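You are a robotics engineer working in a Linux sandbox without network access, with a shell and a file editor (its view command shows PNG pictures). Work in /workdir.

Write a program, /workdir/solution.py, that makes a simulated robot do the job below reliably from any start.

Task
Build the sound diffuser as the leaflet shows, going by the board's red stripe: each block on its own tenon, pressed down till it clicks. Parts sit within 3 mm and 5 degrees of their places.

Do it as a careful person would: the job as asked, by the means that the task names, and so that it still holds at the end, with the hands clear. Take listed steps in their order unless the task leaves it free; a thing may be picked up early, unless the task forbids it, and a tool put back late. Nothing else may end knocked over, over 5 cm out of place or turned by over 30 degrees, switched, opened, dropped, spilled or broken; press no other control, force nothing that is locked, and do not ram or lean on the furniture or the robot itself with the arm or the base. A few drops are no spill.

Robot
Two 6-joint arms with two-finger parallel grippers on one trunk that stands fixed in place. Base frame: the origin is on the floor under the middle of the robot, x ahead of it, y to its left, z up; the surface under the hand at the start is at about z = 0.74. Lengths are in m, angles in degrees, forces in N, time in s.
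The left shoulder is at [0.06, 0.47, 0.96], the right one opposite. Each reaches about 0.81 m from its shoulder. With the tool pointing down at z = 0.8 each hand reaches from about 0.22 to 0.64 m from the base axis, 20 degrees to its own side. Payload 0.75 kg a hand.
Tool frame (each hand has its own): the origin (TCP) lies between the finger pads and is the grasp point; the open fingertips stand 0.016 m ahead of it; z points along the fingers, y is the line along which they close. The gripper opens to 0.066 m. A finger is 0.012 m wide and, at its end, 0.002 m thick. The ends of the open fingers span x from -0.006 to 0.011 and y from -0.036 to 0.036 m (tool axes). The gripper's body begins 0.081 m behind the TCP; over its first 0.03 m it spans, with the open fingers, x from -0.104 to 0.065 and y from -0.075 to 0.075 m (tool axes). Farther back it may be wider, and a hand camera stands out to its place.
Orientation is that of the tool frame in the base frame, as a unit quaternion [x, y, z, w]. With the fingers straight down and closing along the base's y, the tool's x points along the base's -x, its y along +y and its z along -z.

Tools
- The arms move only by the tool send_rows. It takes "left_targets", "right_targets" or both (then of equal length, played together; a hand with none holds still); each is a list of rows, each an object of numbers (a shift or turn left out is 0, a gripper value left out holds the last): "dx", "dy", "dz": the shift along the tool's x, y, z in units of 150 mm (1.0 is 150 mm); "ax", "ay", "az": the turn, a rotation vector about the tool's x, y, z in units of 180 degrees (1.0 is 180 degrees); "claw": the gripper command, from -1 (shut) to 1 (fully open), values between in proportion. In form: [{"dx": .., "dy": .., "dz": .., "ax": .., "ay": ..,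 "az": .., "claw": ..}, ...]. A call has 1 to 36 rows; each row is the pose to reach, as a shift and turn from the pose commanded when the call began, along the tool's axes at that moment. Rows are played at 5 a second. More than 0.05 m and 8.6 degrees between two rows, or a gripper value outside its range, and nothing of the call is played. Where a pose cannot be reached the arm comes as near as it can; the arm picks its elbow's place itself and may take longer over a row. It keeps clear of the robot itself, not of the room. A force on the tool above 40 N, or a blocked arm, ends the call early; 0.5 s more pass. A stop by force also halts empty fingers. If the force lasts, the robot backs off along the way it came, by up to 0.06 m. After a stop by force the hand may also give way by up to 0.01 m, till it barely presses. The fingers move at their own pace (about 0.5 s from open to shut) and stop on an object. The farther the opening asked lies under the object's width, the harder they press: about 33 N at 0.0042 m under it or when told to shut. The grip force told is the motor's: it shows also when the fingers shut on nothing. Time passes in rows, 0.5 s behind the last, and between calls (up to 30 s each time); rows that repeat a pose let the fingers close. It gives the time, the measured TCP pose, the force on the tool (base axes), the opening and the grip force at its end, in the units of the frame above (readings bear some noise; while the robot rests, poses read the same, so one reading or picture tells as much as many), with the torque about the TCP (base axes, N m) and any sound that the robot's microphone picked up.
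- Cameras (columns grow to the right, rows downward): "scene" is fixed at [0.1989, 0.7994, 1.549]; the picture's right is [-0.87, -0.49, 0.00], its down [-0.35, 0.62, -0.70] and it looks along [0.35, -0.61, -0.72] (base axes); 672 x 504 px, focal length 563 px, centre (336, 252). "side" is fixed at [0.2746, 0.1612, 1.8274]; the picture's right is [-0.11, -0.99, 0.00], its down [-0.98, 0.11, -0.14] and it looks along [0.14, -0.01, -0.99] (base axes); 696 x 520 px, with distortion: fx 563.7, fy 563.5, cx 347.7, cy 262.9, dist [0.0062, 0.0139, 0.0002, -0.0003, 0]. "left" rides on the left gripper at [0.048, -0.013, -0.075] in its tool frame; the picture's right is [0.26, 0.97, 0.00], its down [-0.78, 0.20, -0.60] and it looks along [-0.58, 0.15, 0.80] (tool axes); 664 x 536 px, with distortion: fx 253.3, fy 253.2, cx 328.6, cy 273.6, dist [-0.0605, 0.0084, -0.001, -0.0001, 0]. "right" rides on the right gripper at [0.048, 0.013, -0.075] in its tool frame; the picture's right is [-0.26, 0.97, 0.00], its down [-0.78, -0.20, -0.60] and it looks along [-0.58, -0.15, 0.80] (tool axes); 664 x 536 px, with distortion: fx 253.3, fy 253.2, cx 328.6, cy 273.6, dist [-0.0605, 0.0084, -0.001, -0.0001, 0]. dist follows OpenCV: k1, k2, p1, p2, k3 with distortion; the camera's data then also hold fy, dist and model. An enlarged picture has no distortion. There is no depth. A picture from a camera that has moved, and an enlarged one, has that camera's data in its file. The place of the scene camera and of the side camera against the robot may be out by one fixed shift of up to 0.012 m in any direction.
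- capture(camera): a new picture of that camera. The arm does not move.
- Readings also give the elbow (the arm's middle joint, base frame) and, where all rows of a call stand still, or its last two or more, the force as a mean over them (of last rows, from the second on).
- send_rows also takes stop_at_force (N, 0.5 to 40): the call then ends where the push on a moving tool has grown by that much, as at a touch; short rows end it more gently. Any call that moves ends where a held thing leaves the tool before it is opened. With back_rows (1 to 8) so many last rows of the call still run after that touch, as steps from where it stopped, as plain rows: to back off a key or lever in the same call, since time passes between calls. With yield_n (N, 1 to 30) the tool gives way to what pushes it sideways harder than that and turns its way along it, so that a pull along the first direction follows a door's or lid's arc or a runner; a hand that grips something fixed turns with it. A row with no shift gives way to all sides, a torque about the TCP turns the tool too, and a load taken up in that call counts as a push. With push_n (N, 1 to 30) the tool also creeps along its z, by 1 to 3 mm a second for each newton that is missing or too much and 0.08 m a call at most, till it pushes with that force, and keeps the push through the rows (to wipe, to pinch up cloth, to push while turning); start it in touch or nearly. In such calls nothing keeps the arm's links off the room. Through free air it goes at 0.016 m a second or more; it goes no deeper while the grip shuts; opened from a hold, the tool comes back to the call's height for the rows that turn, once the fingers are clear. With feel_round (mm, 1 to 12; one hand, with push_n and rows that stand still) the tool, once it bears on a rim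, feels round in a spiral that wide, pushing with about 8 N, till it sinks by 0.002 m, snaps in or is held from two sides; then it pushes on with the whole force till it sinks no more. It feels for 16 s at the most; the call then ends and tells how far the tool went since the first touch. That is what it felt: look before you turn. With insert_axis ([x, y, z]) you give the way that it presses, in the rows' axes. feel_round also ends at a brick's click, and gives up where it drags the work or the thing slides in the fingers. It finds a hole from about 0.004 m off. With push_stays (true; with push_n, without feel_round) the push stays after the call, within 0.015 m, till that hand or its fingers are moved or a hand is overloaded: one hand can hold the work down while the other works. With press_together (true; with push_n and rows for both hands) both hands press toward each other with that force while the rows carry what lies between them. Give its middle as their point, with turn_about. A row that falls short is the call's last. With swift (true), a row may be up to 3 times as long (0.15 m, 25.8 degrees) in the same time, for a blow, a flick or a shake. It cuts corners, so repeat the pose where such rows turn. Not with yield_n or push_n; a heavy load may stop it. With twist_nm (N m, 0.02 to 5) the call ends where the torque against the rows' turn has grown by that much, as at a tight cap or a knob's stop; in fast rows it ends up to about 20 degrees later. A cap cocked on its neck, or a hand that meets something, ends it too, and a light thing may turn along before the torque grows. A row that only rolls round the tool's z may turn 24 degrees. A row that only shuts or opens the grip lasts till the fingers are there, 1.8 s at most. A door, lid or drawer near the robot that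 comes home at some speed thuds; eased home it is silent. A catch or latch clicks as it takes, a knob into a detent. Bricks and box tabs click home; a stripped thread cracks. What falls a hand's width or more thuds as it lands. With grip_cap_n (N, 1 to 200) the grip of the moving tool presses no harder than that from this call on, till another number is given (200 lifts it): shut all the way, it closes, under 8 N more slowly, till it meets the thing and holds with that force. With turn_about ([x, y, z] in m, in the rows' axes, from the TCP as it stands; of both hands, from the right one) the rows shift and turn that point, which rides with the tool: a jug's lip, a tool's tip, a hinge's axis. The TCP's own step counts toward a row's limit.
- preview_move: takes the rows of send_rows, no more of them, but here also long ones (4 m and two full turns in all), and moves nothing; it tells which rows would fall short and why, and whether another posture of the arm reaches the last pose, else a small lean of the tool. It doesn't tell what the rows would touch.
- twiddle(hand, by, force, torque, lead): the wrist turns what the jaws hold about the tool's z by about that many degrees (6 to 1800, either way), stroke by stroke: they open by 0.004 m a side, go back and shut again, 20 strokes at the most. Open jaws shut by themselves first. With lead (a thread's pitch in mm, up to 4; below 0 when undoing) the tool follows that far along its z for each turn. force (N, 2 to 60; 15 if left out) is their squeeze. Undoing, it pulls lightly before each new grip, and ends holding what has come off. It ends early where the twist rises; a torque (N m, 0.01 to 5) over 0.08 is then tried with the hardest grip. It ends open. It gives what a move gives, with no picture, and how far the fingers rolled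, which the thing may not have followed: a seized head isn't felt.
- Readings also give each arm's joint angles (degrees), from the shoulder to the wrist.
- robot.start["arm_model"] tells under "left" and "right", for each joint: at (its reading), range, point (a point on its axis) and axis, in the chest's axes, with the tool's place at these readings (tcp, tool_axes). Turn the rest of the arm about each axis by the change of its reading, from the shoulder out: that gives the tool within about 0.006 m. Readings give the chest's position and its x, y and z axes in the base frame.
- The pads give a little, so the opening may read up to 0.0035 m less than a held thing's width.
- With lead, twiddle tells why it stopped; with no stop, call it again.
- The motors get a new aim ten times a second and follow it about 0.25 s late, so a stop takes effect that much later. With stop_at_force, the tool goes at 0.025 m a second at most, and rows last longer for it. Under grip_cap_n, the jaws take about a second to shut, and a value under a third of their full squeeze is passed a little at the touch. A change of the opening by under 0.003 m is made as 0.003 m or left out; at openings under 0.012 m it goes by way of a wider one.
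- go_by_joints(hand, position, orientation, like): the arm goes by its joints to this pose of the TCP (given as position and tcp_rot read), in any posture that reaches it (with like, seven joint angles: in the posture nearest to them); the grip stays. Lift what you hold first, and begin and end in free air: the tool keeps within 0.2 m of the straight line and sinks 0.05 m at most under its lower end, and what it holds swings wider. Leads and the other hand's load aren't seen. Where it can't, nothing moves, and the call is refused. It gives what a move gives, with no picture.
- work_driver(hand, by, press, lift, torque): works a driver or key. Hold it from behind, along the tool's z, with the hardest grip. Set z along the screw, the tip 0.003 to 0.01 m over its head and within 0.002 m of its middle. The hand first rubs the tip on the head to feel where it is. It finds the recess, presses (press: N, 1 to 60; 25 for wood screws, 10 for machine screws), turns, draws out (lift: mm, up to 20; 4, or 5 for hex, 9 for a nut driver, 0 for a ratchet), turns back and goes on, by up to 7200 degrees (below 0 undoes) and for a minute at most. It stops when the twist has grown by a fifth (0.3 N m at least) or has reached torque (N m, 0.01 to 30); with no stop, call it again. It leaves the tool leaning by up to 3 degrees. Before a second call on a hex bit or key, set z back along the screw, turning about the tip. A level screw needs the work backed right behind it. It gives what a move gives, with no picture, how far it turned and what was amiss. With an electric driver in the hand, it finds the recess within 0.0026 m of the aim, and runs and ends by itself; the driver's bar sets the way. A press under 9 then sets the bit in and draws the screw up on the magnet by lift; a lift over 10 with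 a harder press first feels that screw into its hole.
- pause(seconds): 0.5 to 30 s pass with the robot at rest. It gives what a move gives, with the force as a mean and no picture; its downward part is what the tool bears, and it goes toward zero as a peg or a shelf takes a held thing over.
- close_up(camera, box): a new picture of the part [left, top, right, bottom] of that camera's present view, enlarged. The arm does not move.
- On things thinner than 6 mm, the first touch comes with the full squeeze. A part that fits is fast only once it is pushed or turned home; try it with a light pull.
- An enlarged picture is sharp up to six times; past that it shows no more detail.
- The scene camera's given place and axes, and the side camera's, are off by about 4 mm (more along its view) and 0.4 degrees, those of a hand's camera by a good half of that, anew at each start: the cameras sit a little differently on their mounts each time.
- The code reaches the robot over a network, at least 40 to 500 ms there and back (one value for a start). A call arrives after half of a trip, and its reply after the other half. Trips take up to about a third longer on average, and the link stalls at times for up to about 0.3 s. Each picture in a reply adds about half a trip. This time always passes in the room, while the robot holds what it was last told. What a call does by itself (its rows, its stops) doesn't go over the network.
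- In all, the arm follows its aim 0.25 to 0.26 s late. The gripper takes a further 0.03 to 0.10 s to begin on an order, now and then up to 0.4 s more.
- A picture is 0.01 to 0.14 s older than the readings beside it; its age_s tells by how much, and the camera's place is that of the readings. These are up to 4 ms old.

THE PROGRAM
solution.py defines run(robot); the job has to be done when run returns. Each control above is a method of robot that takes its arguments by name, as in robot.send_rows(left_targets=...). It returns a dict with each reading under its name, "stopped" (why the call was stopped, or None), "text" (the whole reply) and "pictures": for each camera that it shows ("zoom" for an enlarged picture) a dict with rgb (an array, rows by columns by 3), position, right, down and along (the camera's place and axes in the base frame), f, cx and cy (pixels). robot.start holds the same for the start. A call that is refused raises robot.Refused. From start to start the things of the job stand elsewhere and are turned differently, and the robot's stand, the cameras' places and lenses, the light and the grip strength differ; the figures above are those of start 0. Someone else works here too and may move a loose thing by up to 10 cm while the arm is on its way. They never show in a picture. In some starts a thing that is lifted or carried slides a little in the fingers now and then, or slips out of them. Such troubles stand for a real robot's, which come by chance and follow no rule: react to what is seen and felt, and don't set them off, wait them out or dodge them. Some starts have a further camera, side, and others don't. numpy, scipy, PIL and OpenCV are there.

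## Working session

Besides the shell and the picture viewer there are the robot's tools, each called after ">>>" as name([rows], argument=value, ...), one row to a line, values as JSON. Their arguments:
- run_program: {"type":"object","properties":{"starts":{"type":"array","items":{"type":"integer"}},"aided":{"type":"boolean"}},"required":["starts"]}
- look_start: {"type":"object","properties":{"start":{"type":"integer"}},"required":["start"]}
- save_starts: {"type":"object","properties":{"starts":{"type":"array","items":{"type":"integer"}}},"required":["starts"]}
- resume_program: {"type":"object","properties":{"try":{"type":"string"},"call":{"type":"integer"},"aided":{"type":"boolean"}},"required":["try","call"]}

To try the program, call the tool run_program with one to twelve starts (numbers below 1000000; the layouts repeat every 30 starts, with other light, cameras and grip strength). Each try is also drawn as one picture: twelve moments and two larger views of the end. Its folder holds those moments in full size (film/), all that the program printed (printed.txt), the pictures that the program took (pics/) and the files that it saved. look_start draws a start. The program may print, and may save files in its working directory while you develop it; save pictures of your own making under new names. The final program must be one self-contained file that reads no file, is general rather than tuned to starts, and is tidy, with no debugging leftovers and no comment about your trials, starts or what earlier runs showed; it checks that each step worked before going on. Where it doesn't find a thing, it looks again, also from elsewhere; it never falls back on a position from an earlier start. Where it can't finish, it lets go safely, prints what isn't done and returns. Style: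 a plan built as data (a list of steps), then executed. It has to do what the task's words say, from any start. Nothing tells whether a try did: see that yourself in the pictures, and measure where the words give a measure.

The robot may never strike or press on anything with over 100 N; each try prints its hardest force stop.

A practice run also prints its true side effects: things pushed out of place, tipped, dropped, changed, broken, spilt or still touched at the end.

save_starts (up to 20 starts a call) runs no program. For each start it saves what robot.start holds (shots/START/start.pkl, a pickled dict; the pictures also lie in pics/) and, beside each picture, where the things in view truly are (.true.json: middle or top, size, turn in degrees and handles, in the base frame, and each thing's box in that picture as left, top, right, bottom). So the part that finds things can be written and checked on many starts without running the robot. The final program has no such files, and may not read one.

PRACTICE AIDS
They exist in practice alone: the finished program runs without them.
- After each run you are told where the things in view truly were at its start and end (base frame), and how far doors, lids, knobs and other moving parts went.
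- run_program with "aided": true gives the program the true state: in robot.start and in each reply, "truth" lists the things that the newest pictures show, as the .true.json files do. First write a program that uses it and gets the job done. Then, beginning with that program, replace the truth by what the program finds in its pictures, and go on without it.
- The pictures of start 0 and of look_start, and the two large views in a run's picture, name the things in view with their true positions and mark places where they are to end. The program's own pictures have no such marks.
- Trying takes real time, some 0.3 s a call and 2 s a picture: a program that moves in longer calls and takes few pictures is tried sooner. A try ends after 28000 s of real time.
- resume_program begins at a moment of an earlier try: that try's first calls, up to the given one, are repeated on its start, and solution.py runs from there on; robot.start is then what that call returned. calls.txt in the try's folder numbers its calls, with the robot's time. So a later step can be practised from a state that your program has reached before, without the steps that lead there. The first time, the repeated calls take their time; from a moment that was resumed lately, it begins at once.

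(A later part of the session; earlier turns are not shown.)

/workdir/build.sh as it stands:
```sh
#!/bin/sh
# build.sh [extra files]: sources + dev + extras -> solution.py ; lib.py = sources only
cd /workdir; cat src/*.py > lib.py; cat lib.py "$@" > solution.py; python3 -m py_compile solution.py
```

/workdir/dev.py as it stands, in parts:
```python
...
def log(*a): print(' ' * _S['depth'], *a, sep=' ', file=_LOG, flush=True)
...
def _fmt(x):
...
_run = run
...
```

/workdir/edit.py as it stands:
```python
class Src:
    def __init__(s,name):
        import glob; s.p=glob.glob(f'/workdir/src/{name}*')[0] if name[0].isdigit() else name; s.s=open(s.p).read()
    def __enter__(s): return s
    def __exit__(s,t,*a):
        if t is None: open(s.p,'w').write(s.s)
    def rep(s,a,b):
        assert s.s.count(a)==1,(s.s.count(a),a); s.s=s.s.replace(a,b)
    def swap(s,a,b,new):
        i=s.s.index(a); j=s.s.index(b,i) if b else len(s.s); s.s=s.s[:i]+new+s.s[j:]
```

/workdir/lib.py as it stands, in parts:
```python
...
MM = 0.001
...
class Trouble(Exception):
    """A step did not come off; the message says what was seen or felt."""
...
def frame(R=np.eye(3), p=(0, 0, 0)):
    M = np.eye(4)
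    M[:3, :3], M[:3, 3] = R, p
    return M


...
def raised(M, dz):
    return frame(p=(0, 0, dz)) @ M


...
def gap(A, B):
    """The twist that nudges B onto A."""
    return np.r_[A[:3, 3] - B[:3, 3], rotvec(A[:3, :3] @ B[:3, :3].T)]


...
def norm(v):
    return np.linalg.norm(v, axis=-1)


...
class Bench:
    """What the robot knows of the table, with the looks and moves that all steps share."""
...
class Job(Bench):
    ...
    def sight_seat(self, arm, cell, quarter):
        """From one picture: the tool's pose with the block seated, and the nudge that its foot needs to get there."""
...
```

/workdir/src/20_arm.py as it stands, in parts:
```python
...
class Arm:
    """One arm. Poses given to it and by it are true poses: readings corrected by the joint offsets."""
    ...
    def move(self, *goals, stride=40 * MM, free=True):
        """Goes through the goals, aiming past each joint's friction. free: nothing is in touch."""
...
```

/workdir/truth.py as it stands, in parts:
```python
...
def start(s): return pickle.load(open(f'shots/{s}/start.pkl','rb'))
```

```bash
cd /workdir && sed -n '385,411p;600,633p;775,798p' runs/020_start95/log.txt | grep -v follow_board | cut -c1-170
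```

```text
   move l [[350.7, 94.6, 854.9] y-175.5 t180.0] off[3.0, -0.9, 1.6, 0.0, 0.2, -0.2] F[-10.0, 12.0, 1.0] w33.8 #307
   pass_edge(left, (1, 4), [[0.0, 0.0, 0.0] y90.0 t0.0], 0.024, True) #307 t428
      gauge -> [[0.7, -0.3, 23.4] y179.8 t179.8] before0.00 sup0.80 fits1 
     sight_seat -> ([[350.6, 94.2, 807.1] y-175.7 t179.6], [ -3.18   1.31 -49.55   0.38   0.09  -0.11]) 
    move l [[350.6, 94.2, 841.1] y-175.7 t179.6] off[0.1, 1.5, -0.4, 0.1, 0.2, 0.0] F[2.0, -1.0, 4.0] w33.8 #309
      gauge -> [[0.7, -0.3, 23.4] y179.8 t179.8] before0.80 sup0.80 fits1 
     sight_seat -> ([[350.6, 94.7, 807.1] y-175.7 t179.6], [  0.19  -1.25 -33.86  -0.01  -0.2   -0.01]) 
    move l [[350.6, 94.7, 835.1] y-175.7 t179.6] off[-1.7, 1.9, -0.3, 0.1, 0.2, -0.1] F[3.0, -2.0, 5.0] w33.8 #311
    move l [[351.3, 93.9, 826.1] y-175.7 t179.6] off[-0.3, -1.1, -0.4, -0.0, 0.0, -0.1] F[-9.0, 11.0, 2.0] w33.8 #312
    pass_edge -> [[350.6, 94.7, 807.1] y-175.7 t179.6] 
   pass_edge(left, (1, 4), [[0.0, 0.0, 0.0] y90.0 t0.0], 0.011, False) #312 t432
      gauge -> [[0.7, -0.3, 23.4] y179.8 t179.8] before0.78 sup0.79 fits1 
     sight_seat -> ([[350.4, 94.6, 806.7] y-175.7 t179.5], [ -0.19   1.99 -19.31   0.1   -0.02   0.06]) 
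    move l [[350.4, 94.6, 821.7] y-175.7 t179.5] off[-1.5, 0.8, -0.8, 0.1, 0.2, 0.0] F[1.0, -2.0, 5.0] w33.8 #314
    move l [[351.0, 94.3, 812.7] y-175.7 t179.5] off[-1.4, -0.3, 4.9, -0.0, 0.2, -0.0] F[-11.0, 12.0, 10.0] w33.8 #315
    bear 9 F [8.0, -12.0, 12.0] z 816.3
    bear 9 F [6.0, -9.0, 14.0] z 815.3
    bear 9 F [5.0, -11.0, 12.0] z 812.8
    pass_edge -> [[350.4, 94.6, 806.7] y-175.7 t179.5] 
   move l [[350.4, 94.6, 806.7] y-175.7 t179.5] off[-5.3, -0.9, 2.8, -0.1, 0.6, 0.2] F[-11.0, 9.0, 9.0] w33.9 #319
     gauge -> [[-1.1, -0.3, 21.0] y-179.7 t169.0] before0.34 sup0.77 fits1 
    sight_seat -> ([[353.3, 95.1, 804.2] y-175.2 t168.5], [-0.44  0.37 -5.68 -1.22 10.73  0.35]) 
   !! seat_block the block has not gone onto its tenon
     sight_seat -> ([[230.5, 191.7, 810.6] y94.6 t174.9], [  0.14   0.27 -35.98   0.31   0.08  -0.03]) 
    move l [[230.5, 191.7, 838.6] y94.6 t174.9] off[0.1, -0.3, -0.6, 0.1, 0.1, 0.1] F[0.0, -0.0, 5.0] w33.8 #464
    move l [[230.4, 191.8, 829.6] y94.6 t174.9] off[0.2, -1.1, -0.5, -0.1, 0.1, -0.1] F[1.0, -2.0, 7.0] w33.8 #465
    pass_edge -> [[230.5, 191.7, 810.6] y94.6 t174.9] 
   pass_edge(left, (4, 1), [[0.0, 0.0, 0.0] y90.0 t0.0], 0.011, False) #465 t646
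      gauge -> [[6.2, -0.4, 25.2] y90.1 t175.0] before0.78 sup0.78 fits1 
     sight_seat -> ([[230.7, 192.0, 810.5] y94.6 t174.9], [ -0.13   1.59 -18.88   0.19  -0.1    0.07]) 
    move l [[230.7, 192.0, 825.5] y94.6 t174.9] off[1.6, -0.8, -1.7, 0.2, -0.2, 0.4] F[2.0, -1.0, 6.0] w33.8 #467
    move l [[230.0, 192.3, 816.5] y94.6 t174.9] off[3.2, -3.0, 3.4, -0.5, -0.6, 0.1] F[4.0, -2.0, 20.0] w33.9 #468
    bear 9 F [-3.0, 5.0, 16.0] z 819.9
    bear 9 F [-3.0, 4.0, 17.0] z 819.9
    move l [[230.7, 192.0, 833.5] y94.6 t174.9] off[1.9, -2.7, 0.9, -0.3, -0.2, 0.2] F[1.0, 0.0, -11.0] w33.9 #471
      gauge -> [[7.3, -0.5, 24.2] y89.7 t171.5] before0.45 sup0.77 fits1 
     sight_seat -> ([[230.4, 192.4, 810.2] y94.3 t171.4], [ -1.71   0.47 -24.74  -3.11  -0.73  -0.41]) 
    move l [[230.4, 192.4, 831.2] y94.3 t171.4] off[2.4, -3.3, 2.1, -0.1, -0.1, 0.1] F[6.0, -9.0, -2.0] w33.9 #473
      gauge -> [[7.3, -0.5, 24.2] y89.7 t171.5] before0.74 sup0.74 fits1 
     sight_seat -> ([[230.4, 192.4, 810.1] y94.3 t171.4], [ -2.58   3.52 -23.43   0.14   0.1   -0.03]) 
    move l [[230.4, 192.4, 831.1] y94.3 t171.4] off[2.1, -3.5, 2.1, -0.3, -0.1, -0.1] F[6.0, -10.0, -4.0] w33.9 #475
      gauge -> [[7.3, -0.5, 24.2] y89.7 t171.5] before0.75 sup0.75 fits1 
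     sight_seat -> ([[230.3, 192.4, 810.1] y94.3 t171.4], [ -2.46   4.14 -23.31   0.38   0.15   0.02]) 
    move l [[230.3, 192.4, 831.1] y94.3 t171.4] off[1.9, -3.3, 2.1, -0.4, -0.2, -0.0] F[8.0, -9.0, -5.0] w33.9 #477
      gauge -> [[7.3, -0.5, 24.2] y89.7 t171.5] before0.75 sup0.75 fits1 
     sight_seat -> ([[230.4, 192.4, 810.1] y94.3 t171.3], [ -2.2    3.92 -23.32   0.45   0.16  -0.04]) 
    move l [[230.4, 192.4, 831.1] y94.3 t171.3] off[1.7, -3.2, 2.2, -0.6, -0.5, -0.0] F[4.0, -5.0, -0.0] w33.9 #479
      gauge -> [[7.3, -0.5, 24.2] y89.7 t171.5] before0.74 sup0.74 fits1 
     sight_seat -> ([[230.5, 192.4, 810.0] y94.2 t171.3], [ -2.13   3.86 -23.31   0.56   0.53  -0.08]) 
    move l [[230.5, 192.4, 831.0] y94.2 t171.3] off[1.5, -3.0, 2.2, -0.6, -0.5, 0.1] F[-1.0, -1.0, 7.0] w33.9 #481
    !! pass_edge the block cannot be lined up with its tenon
     sight_seat -> ([[344.0, 168.2, 838.5] y94.7 t174.4], [  0.56  -1.07 -42.83  -0.11   0.08   0.17]) 
    move l [[344.0, 168.2, 859.5] y94.7 t174.4] off[-0.9, 1.1, 1.8, 0.1, -0.1, -0.4] F[1.0, -2.0, 5.0] w34.0 #576
      gauge -> [[3.7, 0.2, 41.7] y-180.0 t174.5] before0.69 sup0.71 fits1 
     sight_seat -> ([[344.2, 168.5, 838.3] y94.7 t174.4], [  0.96  -1.07 -23.08  -0.11   0.09   0.37]) 
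    move l [[344.2, 168.5, 853.3] y94.7 t174.4] off[-1.6, 2.2, 0.3, 0.1, 0.0, -0.1] F[-2.0, 1.0, 4.0] w34.0 #578
    move l [[344.8, 167.7, 844.3] y94.7 t174.4] off[-0.3, 0.4, 2.3, -0.2, -0.3, -0.1] F[-7.0, 8.0, 3.0] w34.0 #579
    bear 9 F [8.0, -6.0, 6.0] z 842.6
    pass_edge -> [[344.2, 168.5, 838.3] y94.7 t174.4] 
   move l [[344.2, 168.5, 838.3] y94.7 t174.4] off[0.6, 0.2, 1.9, 0.2, -0.1, 0.1] F[-12.0, 12.0, 2.0] w34.0 #581
     gauge -> [[3.7, 0.2, 41.7] y-180.0 t174.5] before0.71 sup0.70 fits1 
    sight_seat -> ([[344.4, 168.3, 838.1] y94.7 t174.5], [-0.7  -0.25 -2.21 -0.07  0.08 -0.1 ]) 
   move l [[344.2, 168.5, 868.3] y94.7 t174.4] off[-0.5, 1.2, -1.4, 0.2, -0.1, 0.2] F[0.0, 1.0, -8.0] w51.0 #584
  press_home((1, 2)) #584 t782
   move l [[343.6, 164.1, 863.0] y94.9 t180.0] off[-1.8, -0.3, 0.8, -0.2, -0.3, -0.1] F[-10.0, 11.0, 0.0] w51.0 #585
   move l [[343.6, 164.1, 848.0] y94.9 t180.0] off[-1.8, 1.0, 0.7, 0.1, -0.2, 0.0] F[1.0, -2.0, 6.0] w0.0 #587
   bear 8 F [7.0, -8.0, 12.0] z 847.6
   bear 12 F [7.0, -8.0, 15.0] z 847.8
   bear 16 F [10.0, -10.0, 18.0] z 847.7
   bear 20 F [12.0, -13.0, 22.0] z 847.8
   bear 24 F [15.0, -17.0, 25.0] z 847.8
   move l [[343.6, 164.1, 881.0] y94.9 t180.0] off[-3.0, 0.8, 2.6, 0.0, 0.2, 0.3] F[-0.0, -1.0, -8.0] w0.0 #593
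   !! press_home the block did not click
```

```bash
cd /workdir && cat > e_tmp.py <<'EOF'
from edit import Src
with Src('80') as f:
    f.rep('''        for _ in range(5):
            goal, miss = self.sight_seat(arm, cell, quarter)
''','''        trim = np.zeros(3)
        for attempt in range(6):
            goal, miss = self.sight_seat(arm, cell, quarter)
''')
    f.rep('''            arm.move(raised(goal, height), stride=10 * MM, free=free)
        raise''','''            trim[:2] += 0.5 * np.clip(miss[:2], -4 * MM, 4 * MM) * (attempt > 1)
            arm.move(raised(frame(p=trim) @ goal, height), stride=10 * MM, free=free)
        raise''')
    f.rep('''        if -miss[2] > 5.5 * MM or norm(miss[:2]) > 4 * MM:''','''        if not arm.clicked and (-miss[2] > 5.5 * MM or norm(miss[:2]) > 4 * MM):''')
EOF
python3 e_tmp.py && rm e_tmp.py && cat > exp.py <<'EOF'

# ==== experiment: blocks are let go now and then while carried
def experiment(robot):
    seed = int(abs(robot.start['left_position'][0] * 1e4 + robot.start['left_position'][2] * 7e4 + robot.start['right_position'][1] * 3e4))
    rng = np.random.default_rng(seed); st = dict(carry=False, n=0)
    cross, play = Bench.cross, Arm.play
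    def _cross(self, arm, goal):
        st['carry'] = bool(arm.held) and rng.random() < 0.2 and st['n'] < 5
        try: cross(self, arm, goal)
        finally: st['carry'] = False
    def _play(self, poses):
        if not (st['carry'] and len(poses) >= 5 and norm(gap(poses[0], poses[-1])[:2]) > 0.05): return play(self, poses)
        st['carry'] = False; st['n'] += 1
        k = int(rng.integers(max(3, len(poses) // 3), len(poses) + 1)); real = self.robot
        class Spy:
            def send_rows(s, **kw):
                for r in list(kw.values())[0][-3:]: r['claw'] = 0.4
                return real.send_rows(**kw)
        self.robot = Spy()
        try: play(self, poses[:k])
        finally: self.robot = real
        play(self, [self.slack.commanded])
        log('DROPPED', self.held.kind, _fmt(self.pose)); raise Trouble('INJECTED drop')
    Bench.cross, Arm.play = _cross, _play
    _run(robot)
EOF
./build.sh dev.py exp.py && echo ok
```

```text
ok
```

>>> run_program(starts=[17,18,19,20,22,23,24,25,26,27,28,29], aided=true)

```text
start 17: the program ran to its end; ended at 2541 s after 1236 calls; force stops 0; side effects: none; picture: runs/024_start17/film.png
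truly, at the start (base frame, m): diffuser board middle [0.515, 0.222, 0.756], turned -83.0 degrees; low block middle [0.451, 0.57, 0.756], turned -92.0 degrees; low block middle [0.451, 0.017, 0.756], turned -87.0 degrees; low block middle [0.448, 0.495, 0.756], turned -92.0 degrees; low block middle [0.454, -0.055, 0.756], turned -87.0 degrees; low block middle [0.445, 0.424, 0.756], turned -92.0 degrees; short block middle [0.459, -0.108, 0.761], turned 105.0 degrees; short block middle [0.518, 0.566, 0.768], turned -92.0 degrees; short block middle [0.518, 0.018, 0.768], turned -87.0 degrees; short block middle [0.515, 0.495, 0.768], turned -92.0 degrees; medium block middle [0.521, -0.051, 0.78], turned -87.0 degrees; medium block middle [0.512, 0.423, 0.78], turned -92.0 degrees; medium block middle [0.525, -0.124, 0.78], turned -87.0 degrees; medium block middle [0.585, 0.563, 0.78], turned -92.0 degrees; medium block middle [0.584, 0.021, 0.78], turned -87.0 degrees; tall block middle [0.582, 0.492, 0.792], turned -92.0 degrees
truly, at the end (base frame, m): diffuser board middle [0.355, 0.23, 0.756], turned -84.0 degrees; low block middle [0.443, 0.166, 0.774], turned -84.0 degrees; low block middle [0.357, 0.268, 0.774], turned 6.0 degrees; low block middle [0.328, 0.19, 0.774], turned -174.0 degrees; low block middle [0.191, 0.187, 0.752], turned -171.0 degrees; low block middle [0.389, 0.309, 0.774], turned -84.0 degrees; short block middle [0.459, -0.108, 0.761], turned 104.0 degrees; short block middle [0.518, 0.566, 0.768], turned -92.0 degrees; short block middle [0.316, 0.05, 0.764], turned 106.0 degrees; short block middle [0.515, 0.495, 0.768], turned -92.0 degrees; medium block middle [0.521, -0.051, 0.78], turned -87.0 degrees; medium block middle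 [0.512, 0.423, 0.78], turned -92.0 degrees; medium block middle [0.525, -0.124, 0.78], turned -87.0 degrees; medium block middle [0.585, 0.563, 0.78], turned -92.0 degrees; medium block middle [0.584, 0.021, 0.78], turned -87.0 degrees; tall block middle [0.582, 0.492, 0.792], turned -92.0 degrees
fit the cream block in row 2, column 1: INJECTED drop
fit the cream block in row 4, column 4: INJECTED drop
fit the cream block in row 5, column 3: INJECTED drop
fit the cream block in row 5, column 3: no cream block is in sight
fit the cream block in row 5, column 3: no cream block is in sight
fit the cream block in row 5, column 3: no cream block is in sight
fit the cream block in row 5, column 3: no cream block is in sight
fit the cream block in row 5, column 3: no cream block is in sight
fit the cream block in row 5, column 3: no cream block is in sight
fit the cream block in row 5, column 3: no cream block is in sight
Not done: fit the cream block in row 5, column 3; fit the teal block in row 1, column 3; fit the teal block in row 2, column 5; fit the teal block in row 3, column 1; fit the teal block in row 5, column 2; fit the orange block in row 1, column 1; fit the orange block in row 2, column 3; fit the orange block in row 3, column 4; fit the orange block in row 4, column 2; fit the orange block in row 5, column 5; fit the black block in row 1, column 4; fit the black block in row 2, column 2; fit the black block in row 3, column 5; fit the black block in row 4, column 3; fit the black block in row 5, column 1; check the finished diffuser

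start 18: the program ran to its end; ended at 2022 s after 1204 calls; force stops 0; side effects: none; picture: runs/024_start18/film.png
truly, at the start (base frame, m): diffuser board middle [0.508, 0.212, 0.756], turned -88.0 degrees; low block middle [0.449, 0.556, 0.756], turned -86.0 degrees; low block middle [0.47, 0.027, 0.756], turned -90.0 degrees; low block middle [0.455, 0.481, 0.756], turned -86.0 degrees; low block middle [0.452, -0.066, 0.756], turned -172.0 degrees; low block middle [0.46, 0.41, 0.756], turned -86.0 degrees; short block middle [0.312, -0.064, 0.757], turned 140.0 degrees; short block middle [0.516, 0.56, 0.768], turned -86.0 degrees; short block middle [0.537, 0.025, 0.768], turned -90.0 degrees; short block middle [0.521, 0.489, 0.768], turned -86.0 degrees; medium block middle [0.537, -0.044, 0.78], turned -90.0 degrees; medium block middle [0.527, 0.417, 0.78], turned -86.0 degrees; medium block middle [0.537, -0.117, 0.78], turned -90.0 degrees; medium block middle [0.582, 0.564, 0.78], turned -86.0 degrees; medium block middle [0.604, 0.025, 0.78], turned -90.0 degrees; tall block middle [0.588, 0.494, 0.792], turned -86.0 degrees
truly, at the end (base frame, m): diffuser board middle [0.364, 0.234, 0.756], turned -88.0 degrees; low block middle [0.446, 0.163, 0.774], turned -88.0 degrees; low block middle [0.334, 0.196, 0.774], turned 2.0 degrees; low block middle [0.404, 0.31, 0.774], turned -88.0 degrees; low block middle [0.296, 0.232, 0.774], turned -178.0 degrees; low block middle [0.368, 0.272, 0.774], turned -178.0 degrees; short block middle [0.367, 0.309, 0.786], turned 92.0 degrees; short block middle [0.444, 0.237, 0.786], turned -88.0 degrees; short block middle [0.294, 0.269, 0.786], turned 92.0 degrees; short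 block middle [0.409, 0.162, 0.786], turned -88.0 degrees; medium block middle [0.371, 0.198, 0.798], turned 2.0 degrees; medium block middle [0.441, 0.311, 0.798], turned -87.0 degrees; medium block middle [0.331, 0.27, 0.798], turned 1.0 degrees; medium block middle [0.407, 0.236, 0.798], turned -178.0 degrees; medium block middle [0.298, 0.158, 0.798], turned 91.0 degrees; tall block middle [0.445, 0.2, 0.81], turned 2.0 degrees
fit the cream block in row 3, column 2: INJECTED drop
fit the orange block in row 3, column 4: INJECTED drop
fit the orange block in row 5, column 5: the fingers did not close on the orange block's flanks
fit the orange block in row 5, column 5: the fingers did not close on the orange block's flanks
fit the black block in row 4, column 3: INJECTED drop
fit the black block in row 4, column 3: INJECTED drop
fit the black block in row 4, column 3: no black block can be brought within reach
fit the black block in row 4, column 3: the black block is not where it was
fit the black block in row 4, column 3: INJECTED drop
fit the black block in row 4, column 3: no black block can be brought within reach
fit the black block in row 5, column 1: no black block can be brought within reach
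All blocks are fitted and have clicked.

start 19: the program ran to its end; ended at 776 s after 545 calls; force stops 0; side effects: none; picture: runs/024_start19/film.png
truly, at the start (base frame, m): diffuser board middle [0.551, 0.138, 0.756], turned 169.0 degrees; low block middle [0.455, 0.48, 0.756], turned -89.0 degrees; low block middle [0.458, -0.076, 0.756], turned -92.0 degrees; low block middle [0.457, 0.405, 0.756], turned -89.0 degrees; low block middle [0.455, -0.148, 0.756], turned -92.0 degrees; low block middle [0.459, 0.334, 0.756], turned -89.0 degrees; short block middle [0.44, -0.207, 0.761], turned -15.0 degrees; short block middle [0.522, 0.48, 0.768], turned -89.0 degrees; short block middle [0.525, -0.081, 0.768], turned -92.0 degrees; short block middle [0.524, 0.409, 0.768], turned -89.0 degrees; medium block middle [0.522, -0.15, 0.78], turned -92.0 degrees; medium block middle [0.526, 0.337, 0.78], turned -89.0 degrees; medium block middle [0.519, -0.223, 0.78], turned -92.0 degrees; medium block middle [0.589, 0.481, 0.78], turned -89.0 degrees; medium block middle [0.592, -0.084, 0.78], turned -92.0 degrees; tall block middle [0.591, 0.41, 0.792], turned -89.0 degrees
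truly, at the end (base frame, m): diffuser board middle [0.33, 0.171, 0.756], turned 169.0 degrees; low block middle [0.242, 0.106, 0.774], turned 80.0 degrees; low block middle [0.299, 0.208, 0.774], turned 169.0 degrees; low block middle [0.394, 0.115, 0.774], turned -101.0 degrees; low block middle [0.342, 0.238, 0.774], turned -10.0 degrees; low block middle [0.365, 0.158, 0.774], turned -101.0 degrees; short block middle [0.44, -0.207, 0.761], turned -15.0 degrees; short block middle [0.315, 0.092, 0.786], turned 169.0 degrees; short block middle [0.525, -0.081, 0.768], turned -92.0 degrees; short block middle [0.437, 0.325, 0.761], turned 96.0 degrees; medium block middle [0.522, -0.15, 0.78], turned -92.0 degrees; medium block middle [0.526, 0.336, 0.78], turned -89.0 degrees; medium block middle [0.519, -0.223, 0.78], turned -92.0 degrees; medium block middle [0.589, 0.481, 0.78], turned -89.0 degrees; medium block middle [0.592, -0.084, 0.78], turned -92.0 degrees; tall block middle [0.591, 0.41, 0.792], turned -89.0 degrees
fit the cream block in row 5, column 3: INJECTED drop
fit the teal block in row 1, column 3: INJECTED drop
fit the teal block in row 1, column 3: the fingers did not close on the teal block's flanks
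fit the teal block in row 1, column 3: the teal block is not where it was
fit the teal block in row 1, column 3: the teal block is not where it was
fit the teal block in row 1, column 3: INJECTED drop
fit the teal block in row 1, column 3: stopped in row 4 (left hand): the held thing left the tool; the commanded pose is now the measured one
fit the teal block in row 2, column 5: the teal block is not where it was
fit the teal block in row 2, column 5: the teal block is not where it was
fit the teal block in row 2, column 5: the teal block is not where it was
fit the teal block in row 2, column 5: the teal block is not where it was
fit the teal block in row 2, column 5: the teal block is not where it was
fit the teal block in row 2, column 5: the teal block is not where it was
fit the teal block in row 2, column 5: the teal block is not where it was
fit the teal block in row 2, column 5: the teal block is not where it was
Not done: fit the teal block in row 2, column 5; fit the teal block in row 3, column 1; fit the teal block in row 5, column 2; fit the orange block in row 1, column 1; fit the orange block in row 2, column 3; fit the orange block in row 3, column 4; fit the orange block in row 4, column 2; fit the orange block in row 5, column 5; fit the black block in row 1, column 4; fit the black block in row 2, column 2; fit the black block in row 3, column 5; fit the black block in row 4, column 3; fit the black block in row 5, column 1; check the finished diffuser

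start 20: the program ran to its end; ended at 694 s after 504 calls; force stops 0; side effects: none; picture: runs/024_start20/film.png
truly, at the start (base frame, m): diffuser board middle [0.569, 0.235, 0.756], turned -97.0 degrees; low block middle [0.442, 0.574, 0.756], turned -85.0 degrees; low block middle [0.47, 0.027, 0.756], turned -90.0 degrees; low block middle [0.448, 0.499, 0.756], turned -85.0 degrees; low block middle [0.37, -0.041, 0.752], turned -126.0 degrees; low block middle [0.455, 0.428, 0.756], turned -85.0 degrees; short block middle [0.334, -0.156, 0.757], turned -88.0 degrees; short block middle [0.508, 0.578, 0.768], turned -85.0 degrees; short block middle [0.537, 0.025, 0.768], turned -90.0 degrees; short block middle [0.515, 0.508, 0.768], turned -85.0 degrees; medium block middle [0.537, -0.044, 0.78], turned -90.0 degrees; medium block middle [0.522, 0.436, 0.78], turned -85.0 degrees; medium block middle [0.537, -0.117, 0.78], turned -90.0 degrees; medium block middle [0.575, 0.584, 0.78], turned -85.0 degrees; medium block middle [0.604, 0.025, 0.78], turned -90.0 degrees; tall block middle [0.582, 0.514, 0.792], turned -85.0 degrees
truly, at the end (base frame, m): diffuser board middle [0.356, 0.237, 0.756], turned -96.0 degrees; low block middle [0.428, 0.155, 0.774], turned -96.0 degrees; low block middle [0.321, 0.204, 0.774], turned 84.0 degrees; low block middle [0.407, 0.306, 0.774], turned -96.0 degrees; low block middle [0.289, 0.244, 0.774], turned 174.0 degrees; low block middle [0.366, 0.273, 0.774], turned -96.0 degrees; short block middle [0.389, 0.199, 0.785], turned -88.0 degrees; short block middle [0.436, 0.229, 0.786], turned -96.0 degrees; short block middle [0.537, 0.026, 0.768], turned -90.0 degrees; short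 block middle [0.391, 0.159, 0.786], turned -96.0 degrees; medium block middle [0.537, -0.044, 0.78], turned -90.0 degrees; medium block middle [0.522, 0.436, 0.78], turned -85.0 degrees; medium block middle [0.537, -0.117, 0.78], turned -90.0 degrees; medium block middle [0.575, 0.584, 0.78], turned -85.0 degrees; medium block middle [0.604, 0.025, 0.78], turned -90.0 degrees; tall block middle [0.582, 0.514, 0.792], turned -85.0 degrees
fit the cream block in row 3, column 2: the cream block is not where it was
fit the cream block in row 4, column 4: INJECTED drop
fit the cream block in row 5, column 3: INJECTED drop
fit the teal block in row 3, column 1: INJECTED drop
fit the teal block in row 3, column 1: INJECTED drop
fit the teal block in row 3, column 1: INJECTED drop
fit the teal block in row 3, column 1: a block that has fallen on the board cannot be taken off
fit the teal block in row 3, column 1: a block that has fallen on the board cannot be taken off
fit the teal block in row 3, column 1: a block that has fallen on the board cannot be taken off
fit the teal block in row 3, column 1: a block that has fallen on the board cannot be taken off
fit the teal block in row 3, column 1: a block that has fallen on the board cannot be taken off
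Not done: fit the teal block in row 3, column 1; fit the teal block in row 5, column 2; fit the orange block in row 1, column 1; fit the orange block in row 2, column 3; fit the orange block in row 3, column 4; fit the orange block in row 4, column 2; fit the orange block in row 5, column 5; fit the black block in row 1, column 4; fit the black block in row 2, column 2; fit the black block in row 3, column 5; fit the black block in row 4, column 3; fit the black block in row 5, column 1; check the finished diffuser

start 22: the program ran to its end; ended at 1761 s after 1058 calls; force stops 0; side effects: none; picture: runs/024_start22/film.png
truly, at the start (base frame, m): diffuser board middle [0.554, 0.191, 0.756], turned -93.0 degrees; low block middle [0.47, 0.528, 0.756], turned -90.0 degrees; low block middle [0.47, -0.023, 0.756], turned -90.0 degrees; low block middle [0.47, 0.453, 0.756], turned -90.0 degrees; low block middle [0.466, -0.145, 0.756], turned 10.0 degrees; low block middle [0.47, 0.382, 0.756], turned -90.0 degrees; short block middle [0.301, -0.164, 0.757], turned 160.0 degrees; short block middle [0.537, 0.527, 0.768], turned -90.0 degrees; short block middle [0.537, -0.025, 0.768], turned -90.0 degrees; short block middle [0.537, 0.456, 0.768], turned -90.0 degrees; medium block middle [0.537, -0.094, 0.78], turned -90.0 degrees; medium block middle [0.537, 0.383, 0.78], turned -90.0 degrees; medium block middle [0.537, -0.167, 0.78], turned -90.0 degrees; medium block middle [0.604, 0.526, 0.78], turned -90.0 degrees; medium block middle [0.604, -0.025, 0.78], turned -90.0 degrees; tall block middle [0.604, 0.456, 0.792], turned -90.0 degrees
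truly, at the end (base frame, m): diffuser board middle [0.351, 0.21, 0.756], turned -93.0 degrees; low block middle [0.427, 0.132, 0.774], turned -93.0 degrees; low block middle [0.283, 0.214, 0.774], turned -93.0 degrees; low block middle [0.398, 0.282, 0.774], turned -93.0 degrees; low block middle [0.318, 0.175, 0.774], turned 87.0 degrees; low block middle [0.359, 0.247, 0.774], turned -93.0 degrees; short block middle [0.361, 0.284, 0.786], turned 87.0 degrees; short block middle [0.431, 0.206, 0.786], turned -93.0 degrees; short block middle [0.285, 0.251, 0.786], turned -3.0 degrees; short block middle [0.39, 0.134, 0.786], turned -93.0 degrees; medium block middle [0.322, 0.249, 0.798], turned -3.0 degrees; medium block middle [0.435, 0.28, 0.798], turned -93.0 degrees; medium block middle [0.355, 0.173, 0.798], turned -2.0 degrees; medium block middle [0.394, 0.208, 0.798], turned -94.0 degrees; medium block middle [0.279, 0.14, 0.798], turned 86.0 degrees; tall block middle [0.429, 0.169, 0.81], turned -3.0 degrees
fit the cream block in row 5, column 3: INJECTED drop
fit the cream block in row 5, column 3: INJECTED drop
fit the teal block in row 3, column 1: the teal block is not where it was
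fit the orange block in row 5, column 5: the fingers did not close on the orange block's flanks
fit the orange block in row 5, column 5: INJECTED drop
fit the orange block in row 5, column 5: INJECTED drop
fit the black block in row 5, column 1: INJECTED drop
fit the black block in row 5, column 1: no black block can be brought within reach
fit the black block in row 5, column 1: no black block can be brought within reach
fit the black block in row 5, column 1: no black block can be brought within reach
fit the black block in row 5, column 1: no black block can be brought within reach
fit the black block in row 5, column 1: no black block can be brought within reach
fit the black block in row 5, column 1: no black block can be brought within reach
fit the black block in row 5, column 1: no black block can be brought within reach
Not done: fit the black block in row 5, column 1; check the finished diffuser

start 23: the program ran to its end; ended at 1926 s after 1140 calls; force stops 0; side effects: none; picture: runs/024_start23/film.png
truly, at the start (base frame, m): diffuser board middle [0.535, 0.128, 0.756], turned -102.0 degrees; low block middle [0.461, 0.485, 0.756], turned -92.0 degrees; low block middle [0.47, -0.073, 0.756], turned -90.0 degrees; low block middle [0.458, 0.41, 0.756], turned -92.0 degrees; low block middle [0.47, -0.145, 0.756], turned -90.0 degrees; low block middle [0.455, 0.339, 0.756], turned -92.0 degrees; short block middle [0.343, -0.189, 0.757], turned -14.0 degrees; short block middle [0.528, 0.48, 0.768], turned -92.0 degrees; short block middle [0.537, -0.075, 0.768], turned -90.0 degrees; short block middle [0.525, 0.409, 0.768], turned -92.0 degrees; medium block middle [0.537, -0.144, 0.78], turned -90.0 degrees; medium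 block middle [0.522, 0.337, 0.78], turned -92.0 degrees; medium block middle [0.537, -0.217, 0.78], turned -90.0 degrees; medium block middle [0.595, 0.477, 0.78], turned -92.0 degrees; medium block middle [0.604, -0.075, 0.78], turned -90.0 degrees; tall block middle [0.592, 0.407, 0.792], turned -92.0 degrees
truly, at the end (base frame, m): diffuser board middle [0.352, 0.176, 0.756], turned -101.0 degrees; low block middle [0.415, 0.088, 0.774], turned -101.0 degrees; low block middle [0.314, 0.146, 0.774], turned -11.0 degrees; low block middle [0.408, 0.24, 0.774], turned -101.0 degrees; low block middle [0.285, 0.189, 0.774], turned -11.0 degrees; low block middle [0.365, 0.211, 0.774], turned 168.0 degrees; short block middle [0.379, 0.095, 0.786], turned -11.0 degrees; short block middle [0.43, 0.16, 0.786], turned -101.0 degrees; short block middle [0.292, 0.225, 0.786], turned -101.0 degrees; short block middle [0.372, 0.247, 0.786], turned 79.0 degrees; medium block middle [0.35, 0.138, 0.798], turned -11.0 degrees; medium block middle [0.444, 0.233, 0.798], turned -102.0 degrees; medium block middle [0.328, 0.218, 0.798], turned -100.0 degrees; medium block middle [0.394, 0.167, 0.798], turned -101.0 degrees; medium block middle [0.27, 0.117, 0.798], turned -11.0 degrees; tall block middle [0.423, 0.124, 0.81], turned -11.0 degrees
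fit the teal block in row 2, column 5: INJECTED drop
fit the orange block in row 2, column 3: stopped in row 4 (left hand): the held thing left the tool; the commanded pose is now the measured one
fit the orange block in row 5, column 5: INJECTED drop
fit the black block in row 3, column 5: INJECTED drop
fit the black block in row 5, column 1: stopped in row 4 (right hand): the held thing left the tool; the commanded pose is now the measured one
fit the black block in row 5, column 1: INJECTED drop
fit the black block in row 5, column 1: INJECTED drop
All blocks are fitted and have clicked.

start 24: the program ran to its end; ended at 1543 s after 1108 calls; force stops 0; side effects: none; picture: runs/024_start24/film.png
truly, at the start (base frame, m): diffuser board middle [0.545, 0.233, 0.756], turned -88.0 degrees; low block middle [0.459, 0.586, 0.756], turned -90.0 degrees; low block middle [0.47, 0.027, 0.756], turned -90.0 degrees; low block middle [0.459, 0.511, 0.756], turned -90.0 degrees; low block middle [0.466, -0.068, 0.756], turned 90.0 degrees; low block middle [0.458, 0.44, 0.756], turned -90.0 degrees; short block middle [0.332, -0.125, 0.757], turned -64.0 degrees; short block middle [0.526, 0.584, 0.768], turned -90.0 degrees; short block middle [0.537, 0.025, 0.768], turned -90.0 degrees; short block middle [0.526, 0.513, 0.768], turned -90.0 degrees; medium block middle [0.537, -0.044, 0.78], turned -90.0 degrees; medium block middle [0.525, 0.441, 0.78], turned -90.0 degrees; medium block middle [0.537, -0.117, 0.78], turned -90.0 degrees; medium block middle [0.593, 0.584, 0.78], turned -90.0 degrees; medium block middle [0.604, 0.025, 0.78], turned -90.0 degrees; tall block middle [0.593, 0.513, 0.792], turned -90.0 degrees
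truly, at the end (base frame, m): diffuser board middle [0.351, 0.223, 0.756], turned -87.0 degrees; low block middle [0.434, 0.153, 0.774], turned -86.0 degrees; low block middle [0.322, 0.185, 0.774], turned -87.0 degrees; low block middle [0.39, 0.299, 0.774], turned -87.0 degrees; low block middle [0.283, 0.22, 0.774], turned 93.0 degrees; low block middle [0.355, 0.261, 0.774], turned -177.0 degrees; short block middle [0.353, 0.298, 0.786], turned -177.0 degrees; short block middle [0.431, 0.227, 0.786], turned -87.0 degrees; short block middle [0.281, 0.257, 0.786], turned 92.0 degrees; short block middle [0.397, 0.152, 0.786], turned -87.0 degrees; medium block middle [0.318, 0.259, 0.798], turned -87.0 degrees; medium block middle [0.427, 0.301, 0.798], turned -87.0 degrees; medium block middle [0.358, 0.187, 0.798], turned 3.0 degrees; medium block middle [0.394, 0.225, 0.798], turned -178.0 degrees; medium block middle [0.286, 0.146, 0.798], turned 93.0 degrees; tall block middle [0.36, 0.15, 0.81], turned -88.0 degrees
fit the cream block in row 5, column 3: INJECTED drop
fit the teal block in row 3, column 1: INJECTED drop
fit the teal block in row 5, column 2: the fingers did not close on the teal block's flanks
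fit the orange block in row 3, column 4: INJECTED drop
fit the black block in row 2, column 2: stopped in row 4 (left hand): the held thing left the tool; the commanded pose is now the measured one
fit the black block in row 4, column 3: INJECTED drop
fit the black block in row 4, column 3: stopped in row 4 (right hand): the held thing left the tool; the commanded pose is now the measured one
All blocks are fitted and have clicked.

start 25: the program ran to its end; ended at 1434 s after 1034 calls; force stops 0; side effects: none; picture: runs/024_start25/film.png
truly, at the start (base frame, m): diffuser board middle [0.52, 0.121, 0.756], turned -178.0 degrees; low block middle [0.453, 0.455, 0.756], turned -89.0 degrees; low block middle [0.47, -0.073, 0.756], turned -90.0 degrees; low block middle [0.454, 0.38, 0.756], turned -89.0 degrees; low block middle [0.47, -0.145, 0.756], turned -90.0 degrees; low block middle [0.455, 0.309, 0.756], turned -89.0 degrees; short block middle [0.309, -0.178, 0.757], turned 76.0 degrees; short block middle [0.52, 0.454, 0.768], turned -89.0 degrees; short block middle [0.537, -0.075, 0.768], turned -90.0 degrees; short block middle [0.521, 0.383, 0.768], turned -89.0 degrees; medium block middle [0.537, -0.144, 0.78], turned -90.0 degrees; medium block middle [0.522, 0.311, 0.78], turned -89.0 degrees; medium block middle [0.537, -0.217, 0.78], turned -90.0 degrees; medium block middle [0.587, 0.455, 0.78], turned -89.0 degrees; medium block middle [0.604, -0.075, 0.78], turned -90.0 degrees; tall block middle [0.588, 0.384, 0.792], turned -89.0 degrees
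truly, at the end (base frame, m): diffuser board middle [0.316, 0.138, 0.756], turned -179.0 degrees; low block middle [0.354, 0.132, 0.774], turned -90.0 degrees; low block middle [0.279, 0.168, 0.774], turned -90.0 degrees; low block middle [0.243, 0.057, 0.774], turned 91.0 degrees; low block middle [0.316, 0.206, 0.774], turned -180.0 degrees; low block middle [0.391, 0.096, 0.774], turned -180.0 degrees; short block middle [0.391, 0.133, 0.786], turned 0.0 degrees; short block middle [0.243, 0.094, 0.786], turned 91.0 degrees; short block middle [0.353, 0.206, 0.786], turned 1.0 degrees; short block middle [0.317, 0.058, 0.786], turned -179.0 degrees; medium block middle [0.28, 0.131, 0.798], turned -90.0 degrees; medium block middle [0.391, 0.059, 0.798], turned -180.0 degrees; medium block middle [0.353, 0.169, 0.798], turned 1.0 degrees; medium block middle [0.317, 0.095, 0.798], turned -180.0 degrees; medium block middle [0.242, 0.205, 0.798], turned 91.0 degrees; tall block middle [0.28, 0.057, 0.81], turned -90.0 degrees
fit the cream block in row 1, column 5: INJECTED drop
fit the cream block in row 4, column 4: INJECTED drop
fit the cream block in row 5, column 3: INJECTED drop
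fit the teal block in row 1, column 3: the teal block is not where it was
fit the teal block in row 1, column 3: INJECTED drop
fit the orange block in row 2, column 3: INJECTED drop
All blocks are fitted and have clicked.

start 26: the program ran to its end; ended at 468 s after 271 calls; force stops 0; side effects: none; picture: runs/024_start26/film.png
truly, at the start (base frame, m): diffuser board middle [0.507, 0.22, 0.756], turned -81.0 degrees; low block middle [0.44, 0.57, 0.756], turned -89.0 degrees; low block middle [0.47, 0.027, 0.756], turned -90.0 degrees; low block middle [0.442, 0.495, 0.756], turned -89.0 degrees; low block middle [0.452, -0.046, 0.756], turned 170.0 degrees; low block middle [0.443, 0.424, 0.756], turned -89.0 degrees; short block middle [0.371, -0.072, 0.757], turned -93.0 degrees; short block middle [0.507, 0.57, 0.768], turned -89.0 degrees; short block middle [0.537, 0.025, 0.768], turned -90.0 degrees; short block middle [0.509, 0.499, 0.768], turned -89.0 degrees; medium block middle [0.537, -0.044, 0.78], turned -90.0 degrees; medium block middle [0.51, 0.427, 0.78], turned -89.0 degrees; medium block middle [0.537, -0.117, 0.78], turned -90.0 degrees; medium block middle [0.574, 0.571, 0.78], turned -89.0 degrees; medium block middle [0.604, 0.025, 0.78], turned -90.0 degrees; tall block middle [0.576, 0.501, 0.792], turned -89.0 degrees
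truly, at the end (base frame, m): diffuser board middle [0.363, 0.228, 0.756], turned -82.0 degrees; low block middle [0.453, 0.166, 0.774], turned -172.0 degrees; low block middle [0.375, 0.084, 0.752], turned 20.0 degrees; low block middle [0.395, 0.307, 0.774], turned -82.0 degrees; low block middle [0.452, -0.046, 0.756], turned 170.0 degrees; low block middle [0.364, 0.265, 0.774], turned -81.0 degrees; short block middle [0.371, -0.072, 0.757], turned -93.0 degrees; short block middle [0.507, 0.57, 0.768], turned -89.0 degrees; short block middle [0.537, 0.025, 0.768], turned -90.0 degrees; short block middle [0.509, 0.499, 0.768], turned -89.0 degrees; medium block middle [0.537, -0.044, 0.78], turned -90.0 degrees; medium block middle [0.51, 0.427, 0.78], turned -89.0 degrees; medium block middle [0.537, -0.117, 0.78], turned -90.0 degrees; medium block middle [0.574, 0.571, 0.78], turned -89.0 degrees; medium block middle [0.604, 0.025, 0.78], turned -90.0 degrees; tall block middle [0.576, 0.501, 0.792], turned -89.0 degrees
fit the cream block in row 4, column 4: INJECTED drop
fit the cream block in row 4, column 4: the cream block is not where it was
fit the cream block in row 4, column 4: the cream block is not where it was
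fit the cream block in row 4, column 4: the cream block is not where it was
fit the cream block in row 4, column 4: the cream block is not where it was
fit the cream block in row 4, column 4: the cream block is not where it was
fit the cream block in row 4, column 4: the cream block is not where it was
fit the cream block in row 4, column 4: the cream block is not where it was
Not done: fit the cream block in row 4, column 4; fit the cream block in row 5, column 3; fit the teal block in row 1, column 3; fit the teal block in row 2, column 5; fit the teal block in row 3, column 1; fit the teal block in row 5, column 2; fit the orange block in row 1, column 1; fit the orange block in row 2, column 3; fit the orange block in row 3, column 4; fit the orange block in row 4, column 2; fit the orange block in row 5, column 5; fit the black block in row 1, column 4; fit the black block in row 2, column 2; fit the black block in row 3, column 5; fit the black block in row 4, column 3; fit the black block in row 5, column 1; check the finished diffuser

start 27: the program ran to its end; ended at 1264 s after 912 calls; force stops 0; side effects: none; picture: runs/024_start27/film.png
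truly, at the start (base frame, m): diffuser board middle [0.534, 0.212, 0.756], turned -90.0 degrees; low block middle [0.441, 0.561, 0.756], turned -83.0 degrees; low block middle [0.47, 0.027, 0.756], turned -90.0 degrees; low block middle [0.45, 0.487, 0.756], turned -83.0 degrees; low block middle [0.353, -0.071, 0.752], turned 179.0 degrees; low block middle [0.458, 0.416, 0.756], turned -83.0 degrees; short block middle [0.258, -0.062, 0.757], turned -174.0 degrees; short block middle [0.508, 0.567, 0.768], turned -83.0 degrees; short block middle [0.537, 0.025, 0.768], turned -90.0 degrees; short block middle [0.516, 0.497, 0.768], turned -83.0 degrees; medium block middle [0.537, -0.044, 0.78], turned -90.0 degrees; medium block middle [0.524, 0.425, 0.78], turned -83.0 degrees; medium block middle [0.537, -0.117, 0.78], turned -90.0 degrees; medium block middle [0.575, 0.575, 0.78], turned -83.0 degrees; medium block middle [0.604, 0.025, 0.78], turned -90.0 degrees; tall block middle [0.583, 0.505, 0.792], turned -83.0 degrees
truly, at the end (base frame, m): diffuser board middle [0.359, 0.23, 0.756], turned -91.0 degrees; low block middle [0.403, 0.303, 0.774], turned 179.0 degrees; low block middle [0.291, 0.23, 0.774], turned -1.0 degrees; low block middle [0.366, 0.267, 0.774], turned -90.0 degrees; low block middle [0.328, 0.193, 0.774], turned -1.0 degrees; low block middle [0.439, 0.155, 0.774], turned -91.0 degrees; short block middle [0.366, 0.304, 0.786], turned 90.0 degrees; short block middle [0.439, 0.229, 0.786], turned -91.0 degrees; short block middle [0.292, 0.267, 0.786], turned 89.0 degrees; short block middle [0.402, 0.155, 0.786], turned -90.0 degrees; medium block middle [0.329, 0.267, 0.798], turned -90.0 degrees; medium block middle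 [0.44, 0.303, 0.798], turned -90.0 degrees; medium block middle [0.365, 0.193, 0.798], turned 0.0 degrees; medium block middle [0.402, 0.229, 0.798], turned -91.0 degrees; medium block middle [0.291, 0.156, 0.798], turned 89.0 degrees; tall block middle [0.439, 0.192, 0.81], turned 0.0 degrees
fit the cream block in row 1, column 5: INJECTED drop
fit the orange block in row 5, column 5: the fingers did not close on the orange block's flanks
All blocks are fitted and have clicked.

start 28: the program ran to its end; ended at 506 s after 369 calls; force stops 0; side effects: none; picture: runs/024_start28/film.png
truly, at the start (base frame, m): diffuser board middle [0.572, 0.132, 0.756], turned -77.0 degrees; low block middle [0.44, 0.476, 0.756], turned -85.0 degrees; low block middle [0.47, -0.073, 0.756], turned -90.0 degrees; low block middle [0.447, 0.401, 0.756], turned -85.0 degrees; low block middle [0.447, -0.162, 0.756], turned -169.0 degrees; low block middle [0.453, 0.33, 0.756], turned -85.0 degrees; short block middle [0.297, -0.154, 0.757], turned 135.0 degrees; short block middle [0.507, 0.481, 0.768], turned -85.0 degrees; short block middle [0.537, -0.075, 0.768], turned -90.0 degrees; short block middle [0.513, 0.41, 0.768], turned -85.0 degrees; medium block middle [0.537, -0.144, 0.78], turned -90.0 degrees; medium block middle [0.52, 0.338, 0.78], turned -85.0 degrees; medium block middle [0.537, -0.217, 0.78], turned -90.0 degrees; medium block middle [0.573, 0.486, 0.78], turned -85.0 degrees; medium block middle [0.604, -0.075, 0.78], turned -90.0 degrees; tall block middle [0.58, 0.416, 0.792], turned -85.0 degrees
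truly, at the end (base frame, m): diffuser board middle [0.34, 0.132, 0.756], turned -78.0 degrees; low block middle [0.433, 0.075, 0.774], turned -168.0 degrees; low block middle [0.317, 0.089, 0.774], turned -78.0 degrees; low block middle [0.367, 0.213, 0.774], turned -79.0 degrees; low block middle [0.339, 0.169, 0.774], turned -168.0 degrees; low block middle [0.409, 0.281, 0.765], turned -9.0 degrees; short block middle [0.297, -0.154, 0.757], turned 135.0 degrees; short block middle [0.507, 0.481, 0.768], turned -85.0 degrees; short block middle [0.537, -0.075, 0.768], turned -90.0 degrees; short block middle [0.513, 0.41, 0.768], turned -85.0 degrees; medium block middle [0.537, -0.144, 0.78], turned -90.0 degrees; medium block middle [0.52, 0.338, 0.78], turned -85.0 degrees; medium block middle [0.537, -0.217, 0.78], turned -90.0 degrees; medium block middle [0.573, 0.486, 0.78], turned -85.0 degrees; medium block middle [0.604, -0.075, 0.78], turned -90.0 degrees; tall block middle [0.58, 0.416, 0.792], turned -85.0 degrees
draw the board into reach: the board is not where it was
fit the cream block in row 3, column 2: INJECTED drop
fit the cream block in row 3, column 2: INJECTED drop
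fit the cream block in row 5, column 3: no cream block can be brought within reach
fit the cream block in row 5, column 3: no cream block can be brought within reach
fit the cream block in row 5, column 3: no cream block can be brought within reach
fit the cream block in row 5, column 3: no cream block can be brought within reach
fit the cream block in row 5, column 3: no cream block can be brought within reach
fit the cream block in row 5, column 3: no cream block can be brought within reach
fit the cream block in row 5, column 3: no cream block can be brought within reach
fit the cream block in row 5, column 3: no cream block can be brought within reach
Not done: fit the cream block in row 5, column 3; fit the teal block in row 1, column 3; fit the teal block in row 2, column 5; fit the teal block in row 3, column 1; fit the teal block in row 5, column 2; fit the orange block in row 1, column 1; fit the orange block in row 2, column 3; fit the orange block in row 3, column 4; fit the orange block in row 4, column 2; fit the orange block in row 5, column 5; fit the black block in row 1, column 4; fit the black block in row 2, column 2; fit the black block in row 3, column 5; fit the black block in row 4, column 3; fit the black block in row 5, column 1; check the finished diffuser

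start 29: the program ran to its end; ended at 1423 s after 983 calls; force stops 0; side effects: none; picture: runs/024_start29/film.png
truly, at the start (base frame, m): diffuser board middle [0.587, 0.126, 0.756], turned -96.0 degrees; low block middle [0.45, 0.469, 0.756], turned -85.0 degrees; low block middle [0.47, -0.073, 0.756], turned -90.0 degrees; low block middle [0.457, 0.394, 0.756], turned -85.0 degrees; low block middle [0.354, -0.216, 0.752], turned 65.0 degrees; low block middle [0.463, 0.324, 0.756], turned -85.0 degrees; short block middle [0.47, -0.217, 0.768], turned -90.0 degrees; short block middle [0.517, 0.473, 0.768], turned -85.0 degrees; short block middle [0.537, -0.075, 0.768], turned -90.0 degrees; short block middle [0.523, 0.403, 0.768], turned -85.0 degrees; medium block middle [0.537, -0.144, 0.78], turned -90.0 degrees; medium block middle [0.529, 0.331, 0.78], turned -85.0 degrees; medium block middle [0.537, -0.217, 0.78], turned -90.0 degrees; medium block middle [0.584, 0.479, 0.78], turned -85.0 degrees; medium block middle [0.604, -0.075, 0.78], turned -90.0 degrees; tall block middle [0.59, 0.409, 0.792], turned -85.0 degrees
truly, at the end (base frame, m): diffuser board middle [0.323, 0.158, 0.756], turned -95.0 degrees; low block middle [0.372, 0.228, 0.774], turned 175.0 degrees; low block middle [0.255, 0.164, 0.774], turned -95.0 degrees; low block middle [0.397, 0.078, 0.774], turned -95.0 degrees; low block middle [0.289, 0.124, 0.774], turned -5.0 degrees; low block middle [0.332, 0.195, 0.774], turned 174.0 degrees; short block middle [0.335, 0.231, 0.786], turned -4.0 degrees; short block middle [0.403, 0.151, 0.786], turned -95.0 degrees; short block middle [0.259, 0.201, 0.786], turned -5.0 degrees; short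 block middle [0.36, 0.081, 0.786], turned -95.0 degrees; medium block middle [0.326, 0.121, 0.798], turned -4.0 degrees; medium block middle [0.409, 0.225, 0.798], turned -95.0 degrees; medium block middle [0.295, 0.198, 0.798], turned -5.0 degrees; medium block middle [0.366, 0.155, 0.798], turned 175.0 degrees; medium block middle [0.249, 0.09, 0.798], turned -5.0 degrees; tall block middle [0.4, 0.115, 0.81], turned 176.0 degrees
fit the cream block in row 1, column 5: INJECTED drop
fit the cream block in row 3, column 2: INJECTED drop
fit the cream block in row 3, column 2: the cream block is not where it was
fit the cream block in row 4, column 4: INJECTED drop
fit the teal block in row 1, column 3: INJECTED drop
fit the orange block in row 3, column 4: INJECTED drop
All blocks are fitted and have clicked.
```

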